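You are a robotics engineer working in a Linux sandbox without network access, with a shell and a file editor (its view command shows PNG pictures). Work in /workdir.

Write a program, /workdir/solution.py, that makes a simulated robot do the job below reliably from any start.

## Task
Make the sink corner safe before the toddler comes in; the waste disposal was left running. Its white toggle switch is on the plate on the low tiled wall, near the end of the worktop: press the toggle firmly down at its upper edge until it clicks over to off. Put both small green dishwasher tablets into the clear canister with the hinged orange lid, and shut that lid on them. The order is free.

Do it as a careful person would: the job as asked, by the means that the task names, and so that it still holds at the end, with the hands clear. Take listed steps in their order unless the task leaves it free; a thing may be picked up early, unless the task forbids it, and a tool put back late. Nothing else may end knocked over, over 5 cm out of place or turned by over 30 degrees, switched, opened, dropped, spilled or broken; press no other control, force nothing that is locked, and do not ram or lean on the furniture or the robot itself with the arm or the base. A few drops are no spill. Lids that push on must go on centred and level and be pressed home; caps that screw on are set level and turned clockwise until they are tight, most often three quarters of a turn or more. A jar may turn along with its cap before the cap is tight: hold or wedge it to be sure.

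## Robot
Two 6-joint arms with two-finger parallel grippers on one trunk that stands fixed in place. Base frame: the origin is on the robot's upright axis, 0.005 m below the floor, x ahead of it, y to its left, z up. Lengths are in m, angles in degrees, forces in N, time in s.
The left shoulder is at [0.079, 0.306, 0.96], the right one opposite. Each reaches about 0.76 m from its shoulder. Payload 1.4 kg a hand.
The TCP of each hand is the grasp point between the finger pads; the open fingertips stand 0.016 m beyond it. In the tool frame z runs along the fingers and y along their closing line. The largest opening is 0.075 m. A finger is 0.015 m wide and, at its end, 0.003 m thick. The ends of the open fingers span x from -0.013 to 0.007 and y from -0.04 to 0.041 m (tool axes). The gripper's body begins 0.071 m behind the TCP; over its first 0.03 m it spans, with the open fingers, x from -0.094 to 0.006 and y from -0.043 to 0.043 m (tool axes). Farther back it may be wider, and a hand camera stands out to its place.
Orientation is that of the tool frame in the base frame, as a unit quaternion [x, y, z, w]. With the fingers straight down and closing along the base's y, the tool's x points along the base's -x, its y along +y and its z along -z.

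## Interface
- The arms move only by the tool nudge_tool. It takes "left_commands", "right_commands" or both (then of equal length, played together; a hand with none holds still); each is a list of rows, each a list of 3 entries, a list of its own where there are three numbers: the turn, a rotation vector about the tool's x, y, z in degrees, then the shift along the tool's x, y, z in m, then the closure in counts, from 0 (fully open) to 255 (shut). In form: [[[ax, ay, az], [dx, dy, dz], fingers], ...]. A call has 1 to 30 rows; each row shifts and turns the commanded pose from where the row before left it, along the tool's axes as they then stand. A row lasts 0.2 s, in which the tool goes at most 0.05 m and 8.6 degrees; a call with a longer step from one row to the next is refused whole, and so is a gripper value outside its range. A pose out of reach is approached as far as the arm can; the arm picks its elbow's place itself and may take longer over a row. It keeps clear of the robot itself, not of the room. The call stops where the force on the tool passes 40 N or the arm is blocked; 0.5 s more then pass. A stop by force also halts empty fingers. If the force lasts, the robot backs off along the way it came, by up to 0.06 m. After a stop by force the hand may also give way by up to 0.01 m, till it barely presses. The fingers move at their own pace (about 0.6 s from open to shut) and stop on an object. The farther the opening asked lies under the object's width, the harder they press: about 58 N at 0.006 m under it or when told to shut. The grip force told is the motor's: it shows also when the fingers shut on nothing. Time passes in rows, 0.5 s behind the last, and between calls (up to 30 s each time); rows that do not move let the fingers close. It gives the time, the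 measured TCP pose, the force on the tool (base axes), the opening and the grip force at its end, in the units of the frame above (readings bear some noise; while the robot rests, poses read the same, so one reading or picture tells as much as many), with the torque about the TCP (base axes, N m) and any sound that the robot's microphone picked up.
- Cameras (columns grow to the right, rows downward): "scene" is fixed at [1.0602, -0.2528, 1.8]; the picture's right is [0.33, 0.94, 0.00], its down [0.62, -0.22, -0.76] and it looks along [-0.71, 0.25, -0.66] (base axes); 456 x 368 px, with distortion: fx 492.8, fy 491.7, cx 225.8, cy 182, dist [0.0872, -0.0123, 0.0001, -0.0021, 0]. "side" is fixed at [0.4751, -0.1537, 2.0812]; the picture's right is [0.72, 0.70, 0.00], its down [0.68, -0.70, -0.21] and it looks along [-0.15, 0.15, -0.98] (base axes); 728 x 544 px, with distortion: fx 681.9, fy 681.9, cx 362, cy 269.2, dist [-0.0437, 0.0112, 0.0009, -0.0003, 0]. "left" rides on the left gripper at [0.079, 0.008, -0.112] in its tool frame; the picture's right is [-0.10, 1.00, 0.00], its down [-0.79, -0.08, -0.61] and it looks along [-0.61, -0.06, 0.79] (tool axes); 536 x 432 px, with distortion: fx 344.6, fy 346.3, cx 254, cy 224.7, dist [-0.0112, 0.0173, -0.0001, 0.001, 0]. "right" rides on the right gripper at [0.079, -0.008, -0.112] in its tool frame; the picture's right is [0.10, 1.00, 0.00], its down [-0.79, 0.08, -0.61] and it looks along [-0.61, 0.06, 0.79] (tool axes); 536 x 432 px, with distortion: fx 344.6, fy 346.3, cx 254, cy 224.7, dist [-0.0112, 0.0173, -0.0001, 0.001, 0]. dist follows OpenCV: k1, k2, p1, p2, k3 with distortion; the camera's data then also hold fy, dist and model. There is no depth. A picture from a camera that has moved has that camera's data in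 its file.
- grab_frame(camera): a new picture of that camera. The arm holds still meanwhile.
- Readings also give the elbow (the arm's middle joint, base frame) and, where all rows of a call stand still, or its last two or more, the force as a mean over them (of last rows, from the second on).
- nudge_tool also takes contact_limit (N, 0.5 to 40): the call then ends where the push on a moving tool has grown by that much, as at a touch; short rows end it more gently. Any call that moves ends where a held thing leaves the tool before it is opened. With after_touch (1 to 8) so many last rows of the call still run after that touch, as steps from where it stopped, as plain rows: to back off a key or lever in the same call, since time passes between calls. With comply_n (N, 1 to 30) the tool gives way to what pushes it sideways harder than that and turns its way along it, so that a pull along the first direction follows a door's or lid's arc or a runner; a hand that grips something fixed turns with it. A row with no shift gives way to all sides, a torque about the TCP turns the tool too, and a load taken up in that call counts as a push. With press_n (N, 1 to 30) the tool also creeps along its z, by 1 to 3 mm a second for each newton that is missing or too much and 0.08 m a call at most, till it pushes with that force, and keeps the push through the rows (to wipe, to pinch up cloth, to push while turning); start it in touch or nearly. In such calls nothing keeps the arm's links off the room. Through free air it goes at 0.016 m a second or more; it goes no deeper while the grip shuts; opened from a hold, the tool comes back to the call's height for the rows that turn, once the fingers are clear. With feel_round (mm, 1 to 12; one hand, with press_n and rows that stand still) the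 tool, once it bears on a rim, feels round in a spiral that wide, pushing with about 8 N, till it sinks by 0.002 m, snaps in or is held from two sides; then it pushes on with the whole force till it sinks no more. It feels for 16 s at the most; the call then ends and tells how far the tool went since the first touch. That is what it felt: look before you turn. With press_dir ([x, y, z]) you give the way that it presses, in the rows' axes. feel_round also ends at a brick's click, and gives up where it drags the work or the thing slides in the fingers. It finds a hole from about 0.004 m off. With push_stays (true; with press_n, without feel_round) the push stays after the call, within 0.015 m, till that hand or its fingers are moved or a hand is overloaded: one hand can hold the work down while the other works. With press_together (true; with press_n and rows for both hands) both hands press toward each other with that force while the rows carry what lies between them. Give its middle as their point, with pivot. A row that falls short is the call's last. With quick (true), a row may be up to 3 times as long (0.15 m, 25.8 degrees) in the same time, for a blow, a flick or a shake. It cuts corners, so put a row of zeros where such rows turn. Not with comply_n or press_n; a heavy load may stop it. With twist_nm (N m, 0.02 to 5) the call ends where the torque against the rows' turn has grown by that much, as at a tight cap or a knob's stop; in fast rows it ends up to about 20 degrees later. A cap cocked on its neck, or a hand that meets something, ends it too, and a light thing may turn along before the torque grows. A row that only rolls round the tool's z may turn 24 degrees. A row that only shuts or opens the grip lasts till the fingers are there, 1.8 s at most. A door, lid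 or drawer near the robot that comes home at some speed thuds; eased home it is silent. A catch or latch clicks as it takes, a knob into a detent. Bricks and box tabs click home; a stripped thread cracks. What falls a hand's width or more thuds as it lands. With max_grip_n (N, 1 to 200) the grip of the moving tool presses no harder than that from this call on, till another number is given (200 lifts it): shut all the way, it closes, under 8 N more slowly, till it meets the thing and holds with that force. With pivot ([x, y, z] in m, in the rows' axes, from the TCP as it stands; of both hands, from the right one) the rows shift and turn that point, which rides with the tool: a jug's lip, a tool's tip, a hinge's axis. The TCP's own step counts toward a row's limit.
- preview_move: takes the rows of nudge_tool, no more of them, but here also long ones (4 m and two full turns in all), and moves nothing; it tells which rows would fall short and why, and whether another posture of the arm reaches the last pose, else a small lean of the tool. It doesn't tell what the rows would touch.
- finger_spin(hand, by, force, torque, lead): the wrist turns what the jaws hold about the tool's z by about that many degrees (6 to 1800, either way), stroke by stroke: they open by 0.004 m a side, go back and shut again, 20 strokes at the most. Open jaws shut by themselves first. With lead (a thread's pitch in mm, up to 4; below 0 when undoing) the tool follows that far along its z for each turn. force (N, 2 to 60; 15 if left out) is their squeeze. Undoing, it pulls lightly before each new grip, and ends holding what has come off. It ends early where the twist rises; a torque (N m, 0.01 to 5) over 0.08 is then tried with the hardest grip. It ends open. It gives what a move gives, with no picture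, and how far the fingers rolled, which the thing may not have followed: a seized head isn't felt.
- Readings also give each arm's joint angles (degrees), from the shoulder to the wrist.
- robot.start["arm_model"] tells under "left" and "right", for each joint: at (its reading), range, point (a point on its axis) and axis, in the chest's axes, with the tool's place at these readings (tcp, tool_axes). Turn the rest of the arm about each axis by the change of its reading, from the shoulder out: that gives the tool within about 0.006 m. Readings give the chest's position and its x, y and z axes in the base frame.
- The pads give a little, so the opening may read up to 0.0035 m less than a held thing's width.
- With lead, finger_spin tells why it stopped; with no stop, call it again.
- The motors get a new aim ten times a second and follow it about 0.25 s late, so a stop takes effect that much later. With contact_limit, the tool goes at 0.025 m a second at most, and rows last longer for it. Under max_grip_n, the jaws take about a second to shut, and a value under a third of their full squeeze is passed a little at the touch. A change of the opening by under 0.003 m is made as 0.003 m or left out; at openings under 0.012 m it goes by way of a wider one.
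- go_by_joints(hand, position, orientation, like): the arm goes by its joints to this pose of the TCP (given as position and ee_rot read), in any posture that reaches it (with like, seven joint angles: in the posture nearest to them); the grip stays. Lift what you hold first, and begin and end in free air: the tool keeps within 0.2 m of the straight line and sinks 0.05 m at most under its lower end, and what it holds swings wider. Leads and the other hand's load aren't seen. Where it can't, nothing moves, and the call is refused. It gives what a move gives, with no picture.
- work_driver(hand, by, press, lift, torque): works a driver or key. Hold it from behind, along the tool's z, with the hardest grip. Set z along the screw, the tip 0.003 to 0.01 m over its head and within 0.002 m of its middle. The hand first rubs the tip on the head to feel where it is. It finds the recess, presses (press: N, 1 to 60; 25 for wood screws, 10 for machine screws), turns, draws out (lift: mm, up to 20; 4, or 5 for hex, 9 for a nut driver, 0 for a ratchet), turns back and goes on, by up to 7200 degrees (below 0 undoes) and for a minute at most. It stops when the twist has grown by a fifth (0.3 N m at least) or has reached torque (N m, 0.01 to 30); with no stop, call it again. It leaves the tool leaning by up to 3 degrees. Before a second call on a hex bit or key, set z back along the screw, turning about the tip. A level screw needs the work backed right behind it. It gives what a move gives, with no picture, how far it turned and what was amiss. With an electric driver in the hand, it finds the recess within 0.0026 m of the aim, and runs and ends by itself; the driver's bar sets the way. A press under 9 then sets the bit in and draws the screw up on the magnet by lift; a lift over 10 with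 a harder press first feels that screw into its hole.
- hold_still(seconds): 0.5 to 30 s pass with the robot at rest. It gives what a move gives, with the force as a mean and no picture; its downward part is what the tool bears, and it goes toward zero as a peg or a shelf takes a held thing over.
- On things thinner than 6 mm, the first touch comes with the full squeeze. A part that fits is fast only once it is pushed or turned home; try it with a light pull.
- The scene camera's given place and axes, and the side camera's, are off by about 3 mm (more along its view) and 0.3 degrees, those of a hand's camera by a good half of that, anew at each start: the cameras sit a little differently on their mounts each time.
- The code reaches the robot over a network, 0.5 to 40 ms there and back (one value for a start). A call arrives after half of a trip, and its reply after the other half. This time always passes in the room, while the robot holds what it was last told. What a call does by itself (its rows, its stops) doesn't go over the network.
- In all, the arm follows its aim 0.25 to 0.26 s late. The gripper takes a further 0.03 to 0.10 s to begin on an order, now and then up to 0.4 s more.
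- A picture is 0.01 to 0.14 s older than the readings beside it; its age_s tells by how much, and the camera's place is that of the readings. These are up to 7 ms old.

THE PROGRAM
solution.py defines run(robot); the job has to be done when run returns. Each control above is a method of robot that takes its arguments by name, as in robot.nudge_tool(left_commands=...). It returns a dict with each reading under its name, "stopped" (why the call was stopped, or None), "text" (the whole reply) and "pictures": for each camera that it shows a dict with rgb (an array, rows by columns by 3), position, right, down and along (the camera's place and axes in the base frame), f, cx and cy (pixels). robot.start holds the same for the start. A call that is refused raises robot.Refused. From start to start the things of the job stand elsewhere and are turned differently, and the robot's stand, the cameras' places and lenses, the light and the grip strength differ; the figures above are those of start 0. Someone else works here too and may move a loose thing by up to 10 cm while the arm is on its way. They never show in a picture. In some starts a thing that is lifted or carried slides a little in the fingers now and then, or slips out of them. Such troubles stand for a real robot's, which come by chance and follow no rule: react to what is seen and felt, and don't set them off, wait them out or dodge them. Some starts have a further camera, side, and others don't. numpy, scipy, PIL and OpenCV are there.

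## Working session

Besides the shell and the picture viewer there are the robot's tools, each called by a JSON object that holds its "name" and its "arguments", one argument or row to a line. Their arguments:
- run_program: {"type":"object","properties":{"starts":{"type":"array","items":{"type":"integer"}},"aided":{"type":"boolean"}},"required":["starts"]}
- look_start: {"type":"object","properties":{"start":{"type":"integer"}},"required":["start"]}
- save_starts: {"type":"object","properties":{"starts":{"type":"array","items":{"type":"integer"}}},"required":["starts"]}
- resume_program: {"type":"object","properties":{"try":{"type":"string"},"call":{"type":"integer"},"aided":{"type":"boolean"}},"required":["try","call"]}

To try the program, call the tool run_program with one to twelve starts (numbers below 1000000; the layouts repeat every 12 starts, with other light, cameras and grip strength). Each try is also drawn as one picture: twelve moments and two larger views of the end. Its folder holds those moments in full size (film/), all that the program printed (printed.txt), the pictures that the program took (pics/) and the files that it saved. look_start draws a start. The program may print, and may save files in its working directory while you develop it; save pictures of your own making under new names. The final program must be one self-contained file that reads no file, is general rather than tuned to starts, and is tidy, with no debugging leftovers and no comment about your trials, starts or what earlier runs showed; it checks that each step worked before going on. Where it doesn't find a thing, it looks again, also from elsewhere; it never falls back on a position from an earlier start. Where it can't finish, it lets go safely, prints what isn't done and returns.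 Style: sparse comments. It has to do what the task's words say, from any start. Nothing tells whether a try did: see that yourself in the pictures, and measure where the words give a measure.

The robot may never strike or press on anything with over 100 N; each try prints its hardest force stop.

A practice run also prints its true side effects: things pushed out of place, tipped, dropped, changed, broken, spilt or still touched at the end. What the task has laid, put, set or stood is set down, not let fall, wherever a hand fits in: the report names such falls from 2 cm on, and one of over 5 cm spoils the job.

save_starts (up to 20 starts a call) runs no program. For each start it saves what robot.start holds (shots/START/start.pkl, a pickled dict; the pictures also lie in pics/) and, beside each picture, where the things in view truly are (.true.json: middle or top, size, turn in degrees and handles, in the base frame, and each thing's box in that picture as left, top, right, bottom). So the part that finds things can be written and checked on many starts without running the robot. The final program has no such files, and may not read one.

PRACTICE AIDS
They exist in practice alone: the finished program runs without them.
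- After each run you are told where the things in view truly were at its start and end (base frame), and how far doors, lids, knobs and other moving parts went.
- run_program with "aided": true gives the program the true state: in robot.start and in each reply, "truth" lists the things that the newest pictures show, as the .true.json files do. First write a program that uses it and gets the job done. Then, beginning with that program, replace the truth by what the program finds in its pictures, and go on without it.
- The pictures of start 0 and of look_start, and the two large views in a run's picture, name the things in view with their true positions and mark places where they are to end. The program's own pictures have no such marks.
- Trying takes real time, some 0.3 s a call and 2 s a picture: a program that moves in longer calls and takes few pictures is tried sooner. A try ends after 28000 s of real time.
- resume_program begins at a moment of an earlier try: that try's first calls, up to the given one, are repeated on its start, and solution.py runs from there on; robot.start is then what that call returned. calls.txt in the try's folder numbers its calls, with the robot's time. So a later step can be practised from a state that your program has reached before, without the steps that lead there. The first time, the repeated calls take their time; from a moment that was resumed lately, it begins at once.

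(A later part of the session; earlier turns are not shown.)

```bash
cd /workdir && ls && wc -l src/*.py && cat src/a_head.py src/b_shapes.py src/c_arm.py
```

```text
dev
pics
runs
shots
solution.py
src
start0
   78 src/a_head.py
  141 src/b_shapes.py
  129 src/c_arm.py
  199 src/d_vision.py
  319 src/e_world.py
  137 src/f_space.py
  296 src/g_moves.py
  117 src/h_driver.py
  327 src/i_job.py
 1743 total
"""Switches the waste disposal off, puts both dishwasher tablets into the canister and shuts its lid.

Poses are 4 x 4 matrices, lengths metres, angles radians. Known shapes are fitted to the
pictures, and every approach is corrected by the hand's own camera.
"""
from functools import reduce

import cv2
import numpy as np
from numpy.linalg import inv, norm
from scipy.spatial.distance import cdist
from scipy.spatial.transform import Rotation

DEG = np.pi / 180
X, Y, Z = np.eye(3)
RNG = np.random.default_rng(0)


class Trouble(Exception):
    """A step did not work out."""


class NoWay(Trouble):
    """No free way leads to a posture."""


# ---------------------------------------------------------------- geometry

def unit(v):
    v = np.asarray(v, float)
    return v / (norm(v, axis=-1, keepdims=True) + 1e-12)


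def pose(position=(0, 0, 0), rotation=np.eye(3)):
    position = np.asarray(position, float)
    T = np.zeros(np.broadcast_shapes(position.shape[:-1], rotation.shape[:-2]) + (4, 4))
    T[..., :3, :3], T[..., :3, 3], T[..., 3, 3] = rotation, position, 1
    return T


def shift(x, y, z):
    return pose(np.stack(np.broadcast_arrays(x, y, z), -1))


def turn(axis, angle=1.0):
    vector = np.asarray(angle, float)[..., None] * axis
    matrix = Rotation.from_rotvec(vector.reshape(-1, 3)).as_matrix()
    return pose(rotation=matrix.reshape(vector.shape + (3,)))


def turn_of(T):
    return Rotation.from_matrix(T[..., :3, :3].reshape(-1, 3, 3)).as_rotvec().reshape(T.shape[:-2] + (3,))


def upright(state):
    return pose(state[..., :3]) @ turn(Z, state[..., 3])


def axes(z, x):
    z = unit(z)
    x = unit(x - z * np.sum(x * z, -1, keepdims=True))
    z = np.broadcast_to(z, x.shape)
    return np.stack([x, np.cross(z, x), z], -1)


def at(T):
    return T[..., :3, 3]


def apply(T, points):
    points = np.asarray(points, float)
    if points.ndim == 1:
        return T[..., :3, :3] @ points + at(T)
    return points @ np.swapaxes(T[..., :3, :3], -1, -2) + at(T)[..., None, :]


def wrap(angle, period=2 * np.pi):
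    return (angle + period / 2) % period - period / 2


# ---------------------------------------------------------------- shapes
# Room frame: origin in the toggle's pivot, x along the wall away from the worktop's end, y out of the wall.

TOP, END, FRONT = -0.116, -0.165, 0.546
MAT = [-0.16, 0.2, TOP, 0.23, 0.41, -0.112]
RACK = [0.255, 0.0, TOP, 1.0, 0.26, 0.15]
FURNITURE = np.array([
    MAT, RACK,
    [END, -0.01, -1.1, 2.0, FRONT, TOP],           # worktop
    [-0.153, -0.125, -1.1, 2.0, -0.006, 0.1],      # low wall
    [-0.076, -0.01, -0.039, 0.024, 0.0, 0.039],    # switch plate
    [END, -0.6, 0.076, 2.0, 0.011, 0.108],         # raised top
    [-0.16, -0.6, 0.1, 0.01, -0.02, 0.55],         # shelf riser
    [0.0, -0.6, 0.1, 0.35, -0.14, 0.4],            # cups and kettle
    [0.37, 0.25, TOP, 1.0, 0.39, 0.15],            # bottles
    [0.17, 0.06, TOP, 0.24, 0.135, -0.055],        # bottle nipple
    [0.155, 0.245, TOP, 0.22, 0.315, -0.07],       # pacifier
    [-0.14, 0.5, -0.4, 0.5, 0.565, -0.2],          # dishwasher controls
    [-0.13, 0.5, -0.38, 0.5, 0.62, -0.27],         # dishwasher handle
    [-2.0, -0.7, -1.1, -0.53, -0.17, 1.0],         # pantry
    [-2.0, -1.0, -1.1, 2.0, -0.54, 1.0],           # wall
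])


def room_edges():
    """Rows of: point, tangent, way to the brighter side (none for a dark joint), surface normal."""
    tiles, under, dark = -0.0064, TOP - 0.02, 0 * X
    tops = [((END, 0, TOP), (END, FRONT, TOP), X, Z), ((END, FRONT, TOP), (0.7, FRONT, TOP), -Y, Z),
            ((END, 0, under), (END, FRONT, under), Z, -5 * X), ((END, FRONT, under), (0.7, FRONT, under), Z, 5 * Y),
            ((END, -0.4, 0.107), (END, 0.01, 0.107), X, Z), ((END, 0.01, 0.107), (0.4, 0.01, 0.107), Z - Y, Y)]
    wall = [((-0.0755, -0.001, -0.0385), (0.0235, -0.001, -0.0385), Z, Y),
            ((-0.0755, tiles, 0.0385), (0.0235, tiles, 0.0385), -Z, Y),
            ((-0.0755, -0.001, -0.0385), (-0.0755, -0.001, 0.0385), X, Y),
            ((0.0235, -0.001, -0.0385), (0.0235, -0.001, 0.0385), -X, Y),
            ((-0.1513, tiles, -0.11), (-0.1513, tiles, 0.07), X, Y),
            ((0.145, tiles, -0.035), (0.145, tiles, 0.035), dark, Y)]
    wall += [((a, tiles, z), (b, tiles, z), dark, Y)
             for z in (-0.037, 0.0387) for a, b in ((-0.15, -0.085), (0.03, 0.25))]
    wall += [((x, tiles, a), (x, tiles, b), dark, Y)
             for x in (-0.0827, 0.0693, 0.221) for a, b in ((-0.112, -0.042), (0.042, 0.07))]
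    rows = []
    for lines, pitch in ((tops, 0.016), (wall, 0.009)):
        for a, b, bright, normal in lines:
            span = np.subtract(b, a)
            points = np.linspace(a, b, 2 * int(norm(span) / pitch) + 1)[1::2]
            rows += [np.r_[p, unit(span), bright, normal] for p in points]
    return np.array(rows)


ROOM_EDGES = room_edges()


class Prism:
    """An upright block with rounded corners; its outline may be padded all round."""

    def __init__(self, middle, half, corner, heights, coloured=False, hinged=False, pitch=0.009, padding=0):
        self.middle, self.half, self.corner, self.heights = middle, half, corner, heights
        self.coloured, self.hinged, self.padding = coloured, hinged, padding
        arc = np.linspace(0.01, 0.99, 5) if corner else [0.5]
        angles = np.concatenate([(k + np.array(arc)) * np.pi / 2 for k in range(4)])
        rays = np.c_[np.cos(angles), np.sin(angles), 0 * angles]
        ring = np.r_[middle, 0] + np.sign(rays) * (np.r_[half, 0] - corner) + corner * rays
        following = np.roll(ring, -1, 0)
        outward = unit(np.cross(following - ring, Z))
        self.normals = np.r_[outward, [-Z, Z]]
        self.offsets = np.r_[np.sum(outward * ring, 1), -heights[0], heights[1]]
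        lines = [(a + z * Z, b + z * Z) for z in heights for a, b in zip(ring, following) if norm(b - a) > 0.0015]
        lines += [(a + heights[0] * Z, a + heights[1] * Z) for a in ring]
        self.edges = np.array([np.r_[p, unit(b - a)] for a, b in lines
                               for p in np.linspace(a, b, 2 * max(1, round(norm(b - a) / pitch)) + 1)[1::2]])

    def outline(self, x, y):
        dx = np.abs(x - self.middle[0]) - (self.half[0] - self.corner)
        dy = np.abs(y - self.middle[1]) - (self.half[1] - self.corner)
        return beyond(dx, dy) - self.corner

    def distance(self, x, y, z):
        return beyond(self.outline(x, y), np.maximum(self.heights[0] - z, z - self.heights[1]))

    def hit(self, origin, rays):
        """How far along each ray the block begins."""
        slope = rays @ self.normals.T + 1e-15
        t = (self.offsets - self.normals @ origin) / slope
        enter, leave = np.where(slope < 0, t, 0).max(-1), np.where(slope > 0, t, np.inf).min(-1)
        return np.where(enter < leave, enter, np.inf)


def beyond(*gaps):
    """Signed distance to a box, from the signed distances along its axes."""
    return np.sqrt(sum(np.maximum(g, 0) ** 2 for g in gaps)) + np.minimum(reduce(np.maximum, gaps), 0)


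def box_distance(points, boxes):
    x = np.ascontiguousarray(np.moveaxis(points, -1, 0), np.float32)
    return np.min([beyond(*(np.maximum(box[k] - x[k], x[k] - box[k + 3]) for k in range(3)))
                   for box in np.float32(boxes)], 0)


def mat_distance(points):
    return box_distance(points * [1, 1, 0], [MAT + np.r_[-Z, Z]])


def brink_distance(points):
    return np.minimum(points[..., 0] - END, FRONT - points[..., 1])


# Canister frame: origin in the middle of the rim, hinge on the +y side. Hinged parts are given from the hinge.
HINGE, DEPTH, FLOOR, WIDE_OPEN = 0.066, 0.088, -0.084, 100 * DEG
BOWL = Prism((0, 0), (0.0625, 0.065), 0.025, (-DEPTH, 0))
HOLLOW = Prism((0, 0), (0.058, 0.0605), 0.024, (FLOOR, 1))
LID = [
    Prism((0, -0.069), (0.0647, 0.0638), 0.03, (0, 0.012), True, True),
    Prism((0, -0.069), (0.0614, 0.0605), 0.0265, (0.012, 0.0146), True, True),
    Prism((0, -0.141), (0.0213, 0.0135), 0, (0.0053, 0.0128), True, True),           # tab
    Prism((0, 0), (0.035, 0.004), 0, (-0.004, 0.004), True, True),                   # hinge
    Prism((0, 0.066), (0.0304, 0.0024), 0, (-0.03, 0), True),                        # hinge plate
    Prism((0, -0.0555), (0.0214, 0.0214), 0.0214, (0.081, 0.0905), True, True),      # pump knob
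    Prism((0, -0.0555), (0.007, 0.007), 0.007, (0.045, 0.081), False, True),         # pump rod
    Prism((0, -0.0555), (0.022, 0.022), 0.022, (0.0146, 0.045), False, True),        # pump body
    Prism((0.036, -0.099), (0.009, 0.009), 0.009, (0.0146, 0.022), False, True),     # release button
    Prism((-0.036, -0.099), (0.005, 0.005), 0.005, (0.0146, 0.028), False, True),    # indicator peg
]

TOGGLE = Prism((0, 0.017), (0.005, 0.007), 0, (-0.0035, 0.0035), pitch=0.002)

THICK = 0.015
TABLET = [Prism((0, 0), (0.0153, 0.0103), 0, (0.0045, 0.0048), True, pitch=0.003, padding=0.0027),
          Prism((0, 0), (0.0153, 0.0103), 0, (-0.0048, -0.0009), pitch=0.003, padding=0.0027)]
TABLET_HALF = np.array([0.018, 0.013, THICK / 2])
TABLET_CORNERS = TABLET_HALF * [(x, y, z) for x in (-1, 1) for y in (-1, 1) for z in (-1, 1)]
TABLET_RESTS = [pose(), turn(X, np.pi), turn(X, np.pi / 2), turn(Y, np.pi / 2)]


def lid_pose(angle):
    return shift(0, HINGE, 0) @ turn(-X, angle)


def lid_distance(coordinates):
    return np.min([part.distance(*coordinates) for part in LID if part.hinged], 0)


# ---------------------------------------------------------------- arms

OPEN = 0.075
FOLDED = np.array([0, -35, 125, 30, 0, 0]) * DEG
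TIP = np.array([0.0, 0, 0.013])
WRIST = np.array([-0.044, 0, -0.1663])
SHOULDER, UPPER, FORE, CRANK, NECK = 0.02, 0.264, 0.245, 0.06, 0.074


def beads(first, last, count):
    return np.linspace(first, last, count)


LINK_BALLS = [beads((0, 0, 0.09, 0.045), (0, 0, UPPER, 0.055), 4),
              beads((-CRANK, 0, 0.03, 0.05), (-CRANK, 0, FORE, 0.04), 6),
              beads((-0.04, 0, 0.025, 0.035), (-0.065, 0, NECK, 0.042), 2)]
PALM_BALLS = np.concatenate([
    beads((-0.044, 0, -0.178, 0.04), (-0.044, 0, -0.103, 0.032), 4), [(-0.072, 0, -0.1, 0.025)],
    *[beads((-0.003, y, -0.078, 0.009), (-0.085, y, -0.078, 0.009), 4) for y in (-0.036, 0.036)],
    beads((-0.003, 0, -0.123, 0.0075), (0.066, 0, -0.123, 0.0075), 7), [(0.089, 0, -0.123, 0.021)]])
FINGER_BALLS = np.array([
    (0.003, 0.0015, 0.0135, 0.003), (-0.005, 0.0015, 0.0135, 0.003), (0.0025, 0.002, 0.006, 0.004),
    (-0.013, 0.002, 0.005, 0.004), (0.002, 0.003, -0.003, 0.005), (-0.02, 0.003, -0.004, 0.005),
    (0.001, 0.005, -0.013, 0.006), (-0.028, 0.004, -0.013, 0.006), (0, 0.008, -0.024, 0.008),
    (-0.019, 0.006, -0.022, 0.008), (-0.037, 0.005, -0.024, 0.008), (-0.001, 0.011, -0.038, 0.01),
    (-0.025, 0.01, -0.039, 0.01), (-0.048, 0.008, -0.038, 0.01), (-0.002, 0.015, -0.055, 0.012),
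    (-0.03, 0.014, -0.056, 0.012), (-0.06, 0.014, -0.055, 0.012), (-0.084, 0.014, -0.063, 0.013)])
TABLET_BALLS = np.r_[beads((-0.01, 0, 0, THICK / 2), (0.01, 0, 0, THICK / 2), 3), np.c_[TABLET_CORNERS, np.zeros(8)]]
BODY = slice(0, sum(map(len, LINK_BALLS)) + len(PALM_BALLS))
FINGERS = slice(BODY.stop, BODY.stop + 2 * len(FINGER_BALLS))
FINGER_CORNERS = np.array([
    (0.005, 0, 0.017), (-0.007, 0, 0.017), (0.005, 0.004, 0.017), (0.007, 0, -0.075), (0.007, 0.024, -0.058),
    (0.007, 0.024, -0.075), (-0.075, 0, -0.056), (-0.094, 0, -0.075), (-0.094, 0.024, -0.075)])


class Arm:
    """Joint values are: base yaw, three pitches, wrist yaw, roll."""

    def __init__(self, name, start):
        model = start["arm_model"][name]
        self.name = name
        self.sign = np.sign(model["axis"][0][2])
        self.base = np.array(start["chest position"]) + [*model["point"][0][:2], model["point"][1][2]]
        self.low, self.high = np.sort([self.joints(ends) for ends in np.transpose(model["range"])], 0)
        self.low[2] = np.arctan2(CRANK, FORE) + 2 * DEG
        self.update(start)
        self.mount = inv(self.read_pose) @ camera_pose(start["pictures"][name])
        self.command, self.aim, self.trim, self.opening = self.read_pose, self.read, 0, OPEN
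        self.home, self.held, self.held_up = FOLDED, None, None

    def joints(self, angles):
        a = np.array(angles, float)
        return np.array([self.sign * a[0], a[1], a[3], a[4], self.sign * (a[5] - 90), self.sign * a[6]]) * DEG

    def update(self, reply):
        self.read = self.joints(reply[self.name + "_joint angles"])
        rotation = Rotation.from_quat(reply[self.name + "_ee_rot"]).as_matrix()
        self.read_pose = pose(reply[self.name + "_position"], rotation)
        self.width = reply[self.name + "_width"]

    @property
    def gripping(self):
        return self.opening == 0 and 0.009 < self.width < 0.047

    def check_hold(self):
        if self.held is not None and not self.gripping:
            self.held = None
            raise Trouble("the tablet slipped out")

    def take(self, tool, tablet):
        self.held, self.held_up = inv(tool) @ tablet, tool[2, :3]
        self.held[1, 3] = 0

    def links(self, q):
        upper = pose(self.base) @ turn(Z, q[..., 0]) @ shift(SHOULDER, 0, 0) @ turn(Y, q[..., 1])
        fore = upper @ shift(0, 0, UPPER) @ turn(Y, q[..., 2])
        neck = fore @ shift(-CRANK, 0, FORE) @ turn(Y, q[..., 3])
        return upper, fore, neck, neck @ shift(0, 0, NECK) @ turn(X, q[..., 4]) @ turn(Z, q[..., 5]) @ pose(-WRIST)

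    def forward(self, q):
        return self.links(q)[3]

    def inverse(self, T):
        """Joint values for a pose; out of reach, the elbow's value falls below its range."""
        wrist = apply(T, WRIST) - self.base
        yaw = np.arctan2(wrist[..., 1], wrist[..., 0])
        R = turn(-Z, yaw) @ T
        pitch = np.arctan2(R[..., 0, 2], R[..., 2, 2])
        out = np.hypot(wrist[..., 0], wrist[..., 1]) - SHOULDER - NECK * np.sin(pitch)
        up = wrist[..., 2] - NECK * np.cos(pitch)
        fore = np.hypot(CRANK, FORE)
        cosine = (out ** 2 + up ** 2 - UPPER ** 2 - fore ** 2) / (2 * UPPER * fore)
        bend = np.arccos(np.clip(cosine, -1, 1))
        shoulder = np.arctan2(out, up) - np.arctan2(fore * np.sin(bend), UPPER + fore * np.cos(bend))
        elbow = bend + np.arctan2(CRANK, FORE)
        return np.stack([yaw, shoulder, elbow - np.maximum(cosine - 1, 0), wrap(pitch - shoulder - elbow),
                         np.arcsin(np.clip(-R[..., 1, 2], -1, 1)), np.arctan2(R[..., 1, 0], R[..., 1, 1])], -1)

    def wrist_ahead(self, q):
        """How far the wrist stands before the base's axis, on which the base's yaw is undefined."""
        x, y, _ = np.moveaxis(apply(self.forward(q), WRIST) - self.base, -1, 0)
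        return x * np.cos(q[..., 0]) + y * np.sin(q[..., 0])

    def slack(self, q):
        """How far the joints are from their limits; a nearly straight elbow leaves little reach to spare."""
        bend = q[..., 2] - self.low[2]
        return np.minimum(np.minimum(q - self.low, self.high - q).min(-1), 0.7 * bend ** 2)

    def aimed(self, point, angles, local=TIP):
        """The pose with a point of the tool at the given point; pitch, yaw and roll count from the arm's plane."""
        x, y, _ = np.moveaxis(point - self.base, -1, 0)
        return (pose(point) @ turn(Z, np.arctan2(y, x)) @ turn(Y, angles[..., 0]) @ turn(X, angles[..., 1])
                @ turn(Z, angles[..., 2]) @ pose(-local))

    def balls(self, q, width):
        """Centres and radii of balls that cover the arm, its fingers and a held tablet."""
        finger = FINGER_BALLS + [0, width / 2, 0, 0]
        hand = np.r_[PALM_BALLS, finger, finger * [1, -1, 1, 1]]
        if self.held is not None:
            hand = np.r_[hand, np.c_[apply(self.held, TABLET_BALLS[:, :3]), TABLET_BALLS[:, 3]]]
        groups = LINK_BALLS + [hand]
        centres = [apply(T, group[:, :3]) for T, group in zip(self.links(q), groups)]
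        return np.concatenate(centres, -2), np.concatenate(groups)[:, 3]


def camera_pose(picture):
    return pose(picture["position"], axes(picture["along"], np.array(picture["right"])))
```

```bash
cd /workdir && cat src/d_vision.py src/e_world.py
```

```text
# ---------------------------------------------------------------- pictures

class View:
    """An undistorted picture, with the arms' readings at its time."""

    def __init__(self, name, picture, arms):
        self.name, self.arm = name, arms.get(name)
        self.postures = [(arm, arm.read.copy(), arm.width) for arm in arms.values()]
        self.focal = np.array([picture["f"], picture.get("fy", picture["f"])])
        self.centre = np.array([picture["cx"], picture["cy"]])
        lens = np.r_[np.c_[np.diag(self.focal), self.centre], [Z]], np.array(picture.get("dist", [0] * 5), float)
        rgb = np.ascontiguousarray(picture["rgb"])
        self.rgb = cv2.undistort(rgb, *lens).astype(np.float32)
        self.pose = camera_pose(picture)
        valid = cv2.undistort(np.full(rgb.shape[:2], 255, np.uint8), *lens)
        if self.arm:
            self.read = self.arm.read.copy()
            self.mount = inv(self.arm.forward(self.read)) @ self.pose
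            finger = FINGER_CORNERS + [0, self.arm.width / 2, 0]
            rail = [(0.003, y, z) for y in (-0.045, 0.045) for z in (-0.062, -0.1)]
            for part in (finger, finger * [1, -1, 1], rail):
                corners = self.pixels(apply(inv(self.arm.mount), part))
                cv2.fillConvexPoly(valid, cv2.convexHull(corners.astype(np.int32)), 0)
        self.valid = (cv2.erode(valid, np.ones((9, 9), np.uint8), borderValue=0) > 250).astype(np.float32)
        self.fields = {}

    def pixels(self, points):
        return np.clip(points[..., :2] / np.maximum(points[..., 2:], 1e-3) * self.focal + self.centre, -9999, 9999)

    def channel(self, colour):
        red, green, blue = np.moveaxis(self.rgb, 2, 0)
        if colour == "orange":
            return 5 * (red - green) / np.sqrt(red + green + 40)
        if colour == "green":
            return np.maximum(8 * (green - 0.7 * red - 0.3 * blue) / np.sqrt(red + green + 40), -2)
        return np.log((red + green + blue) / 3 + 25) / 0.012

    def edge(self, colour, blur, pixels, normals, joint):
        """Strength of the expected edge or dark line at the pixels, and of any such thing there."""
        if (colour, blur) not in self.fields:
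            dy, dx = np.gradient(cv2.GaussianBlur(self.channel(colour), (0, 0), blur) * blur)
            dxy, dxx = np.gradient(1.5 * blur * dx)
            dyy = np.gradient(1.5 * blur * dy, axis=0)
            self.fields[colour, blur] = [np.dstack(d) * self.valid[..., None] for d in ((dx, dy), (dxx, dxy, dyy))]
        slopes, bends = self.fields[colour, blur]
        nx, ny = normals[..., 0], normals[..., 1]
        dx, dy = np.moveaxis(sample(slopes, pixels), -1, 0)
        wanted, whole = dx * nx + dy * ny, np.sqrt(dx * dx + dy * dy)
        if joint.any():
            dxx, dxy, dyy = np.moveaxis(sample(bends, pixels), -1, 0)
            wanted = np.where(joint, dxx * nx * nx + 2 * dxy * nx * ny + dyy * ny * ny, wanted)
            whole = np.where(joint, np.sqrt(dxx * dxx + 2 * dxy * dxy + dyy * dyy), whole)
        return wanted, whole


def sample(image, pixels):
    grid = pixels.astype(np.float32).reshape(-1, pixels.shape[-2], 2)
    return cv2.remap(image, grid, None, cv2.INTER_LINEAR).reshape(pixels.shape[:-1] + image.shape[2:])


class Thing:
    """Something whose outline can be fitted: the room, the canister or a tablet."""

    def __init__(self, name, colour, parts=()):
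        self.name, self.colour, self.parts = name, colour, parts


class Tablet(Thing):
    """A tablet at a spot of the room frame, resting on one of its faces."""

    def __init__(self, spot, yaw, rest=pose()):
        super().__init__("tablet", "green", TABLET)
        self.spot, self.yaw, self.rest = spot, yaw, rest

    @property
    def place(self):
        return upright(np.r_[self.spot, self.yaw]) @ self.rest

    def apart(self, others):
        return all(norm(self.spot - other.spot) > 0.023 for other in others)


ROOM = Thing("room", "grey")
CANISTER = Thing("canister", "orange", LID)


class Outline:
    """The edges of a thing that one view should show in a given state of the world."""

    def __init__(self, world, thing, view, state):
        self.world, self.thing, self.view = world, thing, view
        frames = world.frames(thing, state)
        eye = at(world.camera(view, state))
        eyes = [apply(inv(T), eye) for T in frames]
        if thing is ROOM:
            rows, hinged = ROOM_EDGES, np.zeros(len(ROOM_EDGES), bool)
            weight = np.clip(6 * np.sum(unit(eyes[0] - rows[:, :3]) * rows[:, 9:], 1) - 1, 0, 1)
        else:
            rows, hinged = self.colour_borders(frames, eye, eyes)
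            weight = np.ones(len(rows))
        self.rows, self.hinged, self.weight = rows, hinged, weight
        self.joint = ~rows[:, 6:9].any(1)
        self.side = np.ones(len(rows))
        if len(rows):
            pixels, normals = self.trace(state)
            inward = self.project(state, rows[:, :3] + 1e-3 * rows[:, 6:9])[0] - pixels
            self.side = np.where(np.sum(inward * normals, 1) < 0, -1, 1)

    def colour_borders(self, frames, eye, eyes):
        parts = self.thing.parts
        rows = np.concatenate([part.edges for part in parts])
        hinged = np.concatenate([[part.hinged] * len(part.edges) for part in parts])
        T = np.array(frames)[hinged.astype(int)]
        rays = rows[:, :3] - np.array(eyes)[hinged.astype(int)]
        across = unit(np.cross(rays, rows[:, 3:]))
        rays = np.einsum("nij,snj->sni", T[:, :3, :3], np.array([rays + 5e-5 * across, rays - 5e-5 * across]))
        depth = np.array([p.hit(eyes[p.hinged], rays @ frames[p.hinged][:3, :3]) for p in parts])
        coloured = np.array([p.coloured for p in parts])[depth.argmin(0)] & np.isfinite(depth.min(0))
        border = coloured[0] != coloured[1]
        inward = np.where(coloured[0, :, None], across, -across)
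        rows[:, :3] += inward * [[-p.padding if p.coloured else p.padding] for p in parts for _ in p.edges]
        return np.c_[rows, inward][border], hinged[border]

    def project(self, states, *point_sets):
        to_camera = inv(self.world.camera(self.view, states))
        frames = [to_camera @ T for T in self.world.frames(self.thing, states)]
        return [self.view.pixels(self.carry(frames, points)) for points in point_sets or [self.rows[:, :3]]]

    def carry(self, frames, points):
        moved = apply(frames[0], points)
        if self.hinged.any():
            moved[..., self.hinged, :] = apply(frames[1], points[self.hinged])
        return moved

    def trace(self, states):
        pixels, ahead = self.project(states, self.rows[:, :3], self.rows[:, :3] + 1e-3 * self.rows[:, 3:6])
        return pixels, unit(ahead - pixels)[..., ::-1] * [1, -1] * self.side[:, None]

    def hide(self, state):
        """Drops what lies outside the picture or behind an arm or the lid."""
        if len(self.rows):
            points = self.carry(self.world.frames(self.thing, state), self.rows[:, :3])
            shown = sample(self.view.valid, self.project(state)[0]) > 0.9
            self.weight = self.weight * (shown & self.world.in_sight(self.view, points, self.thing))
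        return self

    def score(self, states, blur):
        wanted, whole = self.view.edge(self.thing.colour, blur, *self.trace(states), self.joint)
        return (wanted / (whole + 1) * np.abs(wanted) / (whole + 1e-6)) @ self.weight

    def match(self, state, reach):
        """For each point the nearby edge in the picture, its normal, and how good it is."""
        pixels, normals = self.trace(state)
        steps = np.linspace(-2.5, 2.5, 31) * reach
        wanted, whole = self.view.edge(self.thing.colour, 1, pixels + steps[:, None, None] * normals,
                                       normals, self.joint)
        peak = (wanted >= np.roll(wanted, 1, 0)) & (wanted > np.roll(wanted, -1, 0)) & (wanted > 0)
        peak[[0, -1]] = False
        merit = peak * (wanted / (whole + 1)) ** 2 * np.exp(-0.5 * (steps[:, None] / reach) ** 2)
        best, each = merit.argmax(0), np.arange(len(pixels))
        before, top, after = (wanted[best + k, each] for k in (-1, 0, 1))
        between = np.clip(0.5 * (after - before) / np.maximum(2 * top - before - after, 1e-9), -0.5, 0.5)
        offset = steps[best] + (steps[1] - steps[0]) * between
        return pixels + offset[:, None] * normals, normals, merit[best, each] * self.weight


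class Fit:
    """The state that best explains a thing's edges in some views, given a prior."""

    def __init__(self, world, thing, views, state, mean, cov, reaches=(4, 3, 2, 1.5, 1.5)):
        self.thing = thing
        used = world.involved(thing, views)
        prior = inv(cov[np.ix_(used, used)])
        nudges = np.r_[np.zeros((1, len(state))), 1e-5 * np.eye(len(state))[used]]
        state = state.copy()
        for reach in reaches:
            info, pull = prior.copy(), prior @ (mean - state)[used]
            self.matched, self.expected = np.zeros(len(views)), np.zeros(len(views))
            for k, view in enumerate(views):
                outline = Outline(world, thing, view, state).hide(state)
                if outline.weight.any():
                    found, normals, merit = outline.match(state, reach)
                    miss = np.sum((outline.project(state + nudges)[0] - found) * normals, -1)
                    slope = (miss[1:] - miss[0]) / 1e-5
                    weighted = slope * merit / (1.3 * reach) ** 2
                    info, pull = info + weighted @ slope.T, pull - weighted @ miss[0]
                    self.matched[k], self.expected[k] = merit.sum(), outline.weight.sum()
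            state[used] += np.linalg.solve(info, pull)
        change = (state - mean)[used]
        gain = cov[:, used] @ prior
        self.state = mean + gain @ change
        self.cov = cov - gain @ (cov[np.ix_(used, used)] - inv(info)) @ gain.T
        self.cov = (self.cov + self.cov.T) / 2
        self.surprise = change @ prior @ change
        self.support = self.matched.sum()
        self.share = self.support / max(self.expected.sum(), 1)
        self.merit = self.support - 0.2 * self.expected.sum() - 0.1 * self.surprise


# ---------------------------------------------------------------- what is known

PLAY = np.array([0.3, 0.35, 0.45, 0.45, 0.4, 0.4]) * DEG
RIM = TOP + DEPTH + 0.005


class World:
    """A joint Gaussian estimate of the room, the loose things, and the cameras' and joints' errors."""

    def __init__(self, arms):
        self.arms = arms
        spreads = {"room": [1, 1, 0.008, 1], "canister": [1] * 7, "tablet": [1] * 4}
        wobble = np.array([0.002, 0.002, 0.004, 0.004, 0.004, 0.004])
        spreads.update({"scene mount": wobble, "side mount": wobble})
        for name in arms:
            spreads.update({name + " offset": np.array([1.2, 2.2, 2.8, 2.8, 2, 2.3]) * DEG,
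                            name + " play": PLAY, name + " mount": 0.5 * wobble})
        ends = np.cumsum([len(s) for s in spreads.values()])
        self.slots = {name: np.arange(end - len(s), end) for (name, s), end in zip(spreads.items(), ends)}
        self.state = np.zeros(ends[-1])
        self.cov = np.diag(np.concatenate(list(spreads.values())) ** 2)
        self.state[self.slots["canister"]] = [0, 0.3, RIM, 0, 0, 0, WIDE_OPEN]
        self.canister_seen, self.lid_angles = False, [WIDE_OPEN]
        self.tablets = []

    def __getitem__(self, name):
        return self.state[self.slots[name]]

    def involved(self, thing, views):
        names = {"room", thing.name}
        names |= {name for name in self.slots for view in views if name.startswith(view.name)}
        return np.sort(np.concatenate([self.slots[name] for name in names]))

    def afresh(self, name, value, spread):
        """Mean and covariance with one entry forgotten."""
        mean, cov, slot = self.state.copy(), self.cov.copy(), self.slots[name]
        mean[slot] = value
        cov[slot, :] = cov[:, slot] = 0
        cov[slot, slot] = np.square(spread)
        return mean, cov

    def arm_moved(self, arm, angle):
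        slot, keep = self.slots[arm.name + " play"], np.exp(-angle / 0.25)
        self.state[slot] *= keep
        self.cov[slot, :] *= keep
        self.cov[:, slot] *= keep
        self.cov[slot, slot] += (1 - keep ** 2) * PLAY ** 2

    def joint_error(self, arm, states=None):
        states = self.state if states is None else states
        return states[..., self.slots[arm.name + " offset"]] + states[..., self.slots[arm.name + " play"]]

    def other(self, arm):
        return self.arms["left" if arm.name == "right" else "right"]

    def posture(self, arm):
        return arm.read + self.joint_error(arm)

    def tool(self, arm):
        return arm.forward(self.posture(arm)) @ inv(arm.forward(arm.read)) @ arm.read_pose

    def camera(self, view, states):
        wobble = states[..., self.slots[view.name + " mount"]]
        T = view.arm.forward(view.read + self.joint_error(view.arm, states)) @ view.mount if view.arm else view.pose
        return T @ pose(wobble[..., :3]) @ turn(wobble[..., 3:])

    def frames(self, thing, states):
        T, own = upright(states[..., self.slots["room"]]), states[..., self.slots[thing.name]]
        if thing is ROOM:
            return [T]
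        if thing is CANISTER:
            T = T @ upright(own) @ turn(own[..., 4:7] * [1, 1, 0])
            return [T, T @ lid_pose(own[..., 6])]
        return [T @ upright(own) @ thing.rest]

    def where(self, thing):
        return self.frames(thing, self.state)[0]

    @property
    def lid(self):
        return self.frames(CANISTER, self.state)[1]

    @property
    def lid_angle(self):
        return self["canister"][6]

    def in_sight(self, view, points, thing):
        eye = at(self.camera(view, self.state))
        rays = points - eye
        free = np.full(len(points), eye[2] > self["room"][2] + TOP)
        for arm, read, width in view.postures:
            if arm is not view.arm:
                centres, radii = arm.balls(read + self.joint_error(arm), width)
                t = np.clip((centres - eye) @ rays.T / np.sum(rays * rays, 1), 0, 1)
                free &= (norm(eye + t[..., None] * rays - centres[:, None], axis=2) > radii[:, None]).all(0)
        if self.canister_seen and thing is not CANISTER:
            lid = self.lid
            for part in LID:
                if part.hinged:
                    free &= part.hit(apply(inv(lid), eye), rays @ lid[:3, :3]) > 1
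        return free

    def draw(self, mean, cov, count):
        values, vectors = np.linalg.eigh(cov)
        return mean + RNG.normal(size=(count, len(mean))) @ (vectors * np.sqrt(np.maximum(values, 0))).T

    def rate(self, thing, views, centre, states, blur):
        total = np.zeros(len(states))
        for view in views:
            outline = Outline(self, thing, view, centre)
            if len(outline.rows):
                total += np.concatenate([outline.score(states[k:k + 1000], blur) for k in range(0, len(states), 1000)])
        return total

    def search(self, thing, views, groups, jitter, mean, cov, keep):
        """Rates groups of similar guesses against the views, and fits from the most promising."""
        leaders = []
        for group in groups:
            rating = self.rate(thing, views, group.mean(0), group, 3)
            leaders.append((rating.max(), group[rating.argmax()]))
        leaders.sort(key=lambda leader: -leader[0])
        refined = []
        for _, best in leaders[:3 * keep]:
            for blur, scale in ((3, 1), (2, 0.15)):
                group = np.r_[[best], self.draw(best, scale * jitter, 200)]
                rating = self.rate(thing, views, best, group, blur)
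                best = group[rating.argmax()]
            refined.append((rating.max(), best))
        refined.sort(key=lambda leader: -leader[0])
        return max((Fit(self, thing, views, best, mean, cov) for _, best in refined[:keep]), key=lambda f: f.merit)

    def guesses(self, name, mean, low, high, count, others=0.3):
        """States with one entry drawn evenly from a range."""
        states = self.draw(mean, others * self.cov, count)
        states[:, self.slots[name]] = RNG.uniform(low, high, (count, len(low)))
        return states

    def jitter(self, name, spread, others=0.2):
        cov, slot = others * self.afresh(name, 0, 0)[1], self.slots[name]
        cov[slot, slot] = np.square(spread)
        return cov

    def find_room(self, views):
        """Searches all that lies before the robot for the corner of the worktop."""
        mean, cov = self.afresh("room", [0.6, -0.2, 1.031, 0.5], [1, 1, 0.007, 1])
        groups = [self.guesses("room", mean, [0.3, -0.85, 1.031, yaw], [1.05, 0.45, 1.031, yaw + 4 * DEG], 3000)
                  for yaw in np.arange(-32, 100, 4) * DEG]
        fit = self.search(ROOM, views, groups, self.jitter("room", [0.012, 0.012, 0.003, 0.03]), mean, cov, 6)
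        for _ in range(2):
            best, span = fit.state[self.slots["room"]], np.array([0.04, 0.04, 0.005, 0.07])
            groups = [self.guesses("room", mean, best - span, best + span, 500) for _ in range(6)]
            again = self.search(ROOM, views, groups, self.jitter("room", [0.005, 0.005, 0.003, 0.01]), mean, cov, 3)
            fit = max(fit, again, key=lambda f: f.merit)
        return fit

    def see_room(self, views):
        """Finds the errors of the views' cameras and arms from the room's edges."""
        groups = [self.draw(self.state, scale * self.cov, 300) for scale in np.linspace(0.2, 2.5, 9)]
        return self.believe(self.search(ROOM, views, groups, 0.1 * self.cov, self.state, self.cov, 3), 25, 0.35)

    def toggle_down(self, view):
        """By how much better the picture fits a toggle that points down than one that points up."""
        wall = inv(self.camera(view, self.state)) @ self.where(ROOM)
        points, tangents = TOGGLE.edges[:, :3], TOGGLE.edges[:, 3:]
        scores = []
        for angle in (-20 * DEG, 20 * DEG):
            T = wall @ pose(RNG.normal(0, 0.0008, (60, 3))) @ turn(X, angle)
            pixels, ahead = view.pixels(apply(T, points)), view.pixels(apply(T, points + 1e-3 * tangents))
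            wanted, whole = view.edge("grey", 1, pixels, unit(ahead - pixels)[..., ::-1] * [1, -1], np.False_)
            scores.append(np.mean((wanted / (whole + 1)) ** 2, 1).max())
        return scores[0] - scores[1]

    def believe(self, fit, support, share):
        good = fit.support >= support and fit.share >= share and fit.surprise < 45
        if good:
            self.state, self.cov = fit.state, fit.cov
        return good

    def seek_canister(self, views, angles):
        """Searches the whole worktop for the lid."""
        span = np.ptp(angles)
        mean, cov = self.afresh("canister", [0, 0.3, RIM, 0, 0, 0, np.mean(angles)],
                                [1, 1, 0.002, 30, 0.02, 0.02, 0.01 + span])
        tints = [(view, view.channel("orange"), inv(self.camera(view, mean))) for view in views]
        groups = []
        for angle in angles:
            for yaw in np.arange(0, 360, 15) * DEG:
                group = self.guesses("canister", mean, [END, 0.05, RIM, yaw, 0, 0, angle],
                                     [0.3, FRONT, RIM, yaw + 15 * DEG, 0, 0, angle], 2500)
                middle = apply(self.frames(CANISTER, group)[1], [0, -0.069, 0.007])
                tint = sum(sample(orange, view.pixels(apply(T, middle))) for view, orange, T in tints)
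                groups.append(group[np.argsort(-tint)[:400]])
        jitter = self.jitter("canister", [0.007, 0.007, 0, 0.1, 0, 0, 0.1 * span])
        return self.search(CANISTER, views, groups, jitter, mean, cov, 4)

    def see_canister(self, views):
        """Follows the canister, whose lid stands about at one of the possible angles, also if it was moved."""
        fits, angles = [], self.lid_angles
        if self.canister_seen:
            slot, span = self.slots["canister"], np.ptp(angles)
            mean, cov = self.state.copy(), self.cov.copy()
            mean[slot[6]] = np.mean(angles)
            cov[slot, slot] += np.square([0.002, 0.002, 0.0003, 0.02, 0.003, 0.003, 0.002])
            groups = [self.draw(mean, cov, 300) for _ in angles]
            for group, angle in zip(groups, angles):
                group[:, slot[6]] = RNG.normal(angle, 0.4 * span / len(angles), len(group))
            jitter = 0.2 * np.cov(groups[0].T)
            cov[slot[6], slot[6]] += span ** 2
            fits.append(self.search(CANISTER, views, groups, jitter, mean, cov, 2))
        if not fits or fits[0].share < 0.45 and fits[0].expected.sum() > 40:
            elsewhere = self.seek_canister(views, angles[::2])
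            if all(elsewhere.merit > fit.merit + 3 and elsewhere.share > max(fit.share, 0.35) for fit in fits):
                fits.append(elsewhere)
        stored, before = self.stored(), self["canister"]
        found = self.believe(fits[-1], 15, 0.3)
        for tablet in stored:
            tablet.spot = apply(upright(self["canister"]) @ inv(upright(before)), tablet.spot)
            tablet.yaw += self["canister"][3] - before[3]
        self.canister_seen |= found
        return found

    def canister_moved(self, view):
        fit = Fit(self, CANISTER, [view], self.state, self.state, self.cov)
        moved = self.canister_seen and fit.expected.sum() > 30 and fit.share < 0.17
        if moved:
            self.canister_seen = self.see_canister([view])
        return moved

    def overlooked(self, view, points):
        """The pixels of points of the room, and whether the view shows them from well above."""
        to_camera = inv(self.camera(view, self.state)) @ self.where(ROOM)
        pixels = view.pixels(apply(to_camera, points))
        return pixels, (sample(view.valid, pixels) > 0.5) & (unit(at(inv(to_camera)) - points)[..., 2] > 0.5)

    def green_spots(self, view):
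        """Places on the worktop where a tablet may lie, in the room frame."""
        x, y = np.meshgrid(np.arange(END - 0.02, 0.5, 0.002), np.arange(0, FRONT + 0.02, 0.002))
        grid = at(shift(x, y, TOP + THICK))
        pixels, valid = self.overlooked(view, grid)
        green = sample(view.channel("green"), pixels)
        green = np.maximum(green - np.median(np.r_[0, green[valid]]), 0) * valid
        peaks = cv2.GaussianBlur(green, (0, 0), 4) - cv2.GaussianBlur(green, (0, 0), 14)
        eye = at(inv(self.where(ROOM)) @ self.camera(view, self.state))
        spots = []
        while peaks.max() > 2.5 and len(spots) < 4:
            spot = grid.reshape(-1, 3)[peaks.argmax()]
            peaks[norm(grid - spot, axis=2) < 0.022] = 0
            if box_distance(np.linspace(spot, eye, 100), [RACK]).min() > 0:
                spots.append(spot)
        return spots

    def in_canister(self, spot):
        x, y, _ = apply(inv(self.where(CANISTER)) @ self.where(ROOM), spot)
        return BOWL.distance(x, y, -DEPTH / 2) < 0

    def stored(self):
        return [tablet for tablet in self.tablets if self.in_canister(tablet.spot)]

    def loose(self):
        return [tablet for tablet in self.tablets if not self.in_canister(tablet.spot)]

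    def ground(self, spot):
        """The height that a thing at this spot lies on, and its uncertainty."""
        if self.in_canister(spot):
            return self["canister"][2] + FLOOR, 0.003
        from_mat = mat_distance(spot)
        return np.interp(from_mat, [-0.02, 0.02], [MAT[5], TOP]), 0.002 if from_mat < 0.025 else 0.0007

    def fit_tablet(self, view, spot):
        best = None
        for rest in TABLET_RESTS:
            ground, doubt = self.ground(spot)
            middle = np.r_[spot[:2], ground + np.abs(rest[2, :3]) @ TABLET_HALF]
            mean, cov = self.afresh("tablet", [*middle, 0], [0.05, 0.05, doubt, 30])
            span = np.array([0.014, 0.014, 0])
            groups = [self.guesses("tablet", mean, [*middle - span, yaw], [*middle + span, yaw + 20 * DEG], 200, 0)
                      for yaw in np.arange(0, 180, 20) * DEG]
            jitter = self.jitter("tablet", [0.002, 0.002, 0, 0.1], 0)
            fit = self.search(Tablet(middle, 0, rest), [view], groups, jitter, mean, cov, 2)
            if best is None or fit.share > best.share + 0.08 and fit.support > 0.8 * best.support:
                best = fit
            if best.share > 0.52:
                break
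        return self.placed(best)

    def placed(self, fit):
        fit.thing.spot, (fit.thing.yaw,) = np.split(fit.state[self.slots["tablet"]], [3])
        return fit

    def see_tablets(self, views):
        """Notes the tablets that the views show, and forgets loose ones that they show to be gone."""
        fits = []
        for view in views:
            spots = self.green_spots(view)
            fits += [self.fit_tablet(view, spot) for spot in spots]
            for tablet in self.loose():
                rim = tablet.spot + 0.02 * np.array([X, Y, -X, -Y])
                shown = self.overlooked(view, rim)[1] & self.in_sight(view, apply(self.where(ROOM), rim), ROOM)
                if shown.all() and all(norm(spot - tablet.spot) > 0.025 for spot in spots):
                    self.tablets.remove(tablet)
        seen = []
        for fit in sorted(fits, key=lambda fit: -fit.merit):
            tablet, clear = fit.thing, fit.support > 18 and fit.share > 0.48
            if fit.support > 9 and fit.share > 0.4 and tablet.apart(seen) and (clear or tablet.apart(self.tablets)):
                seen.append(tablet)
                former = self.stored() if self.in_canister(tablet.spot) else [
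                    old for old in self.loose() if not tablet.apart([old])]
                if former:
                    self.tablets.remove(min(former, key=lambda old: norm(old.spot - tablet.spot)))
        self.tablets += seen

    def track(self, tablet, view):
        """Learns where the hand stands against a tablet, and tells whether that still lies at its spot."""
        mean, cov = self.afresh("tablet", [*tablet.spot, tablet.yaw], [0.005, 0.005, self.ground(tablet.spot)[1], 0.12])
        groups = [self.draw(mean, scale * cov, 400) for scale in (0.3, 0.6, 1, 1.5, 2, 3)]
        fit = self.search(tablet, [view], groups, 0.1 * cov, mean, cov, 3)
        return self.believe(fit, 12, 0.36) and bool(self.placed(fit))
```

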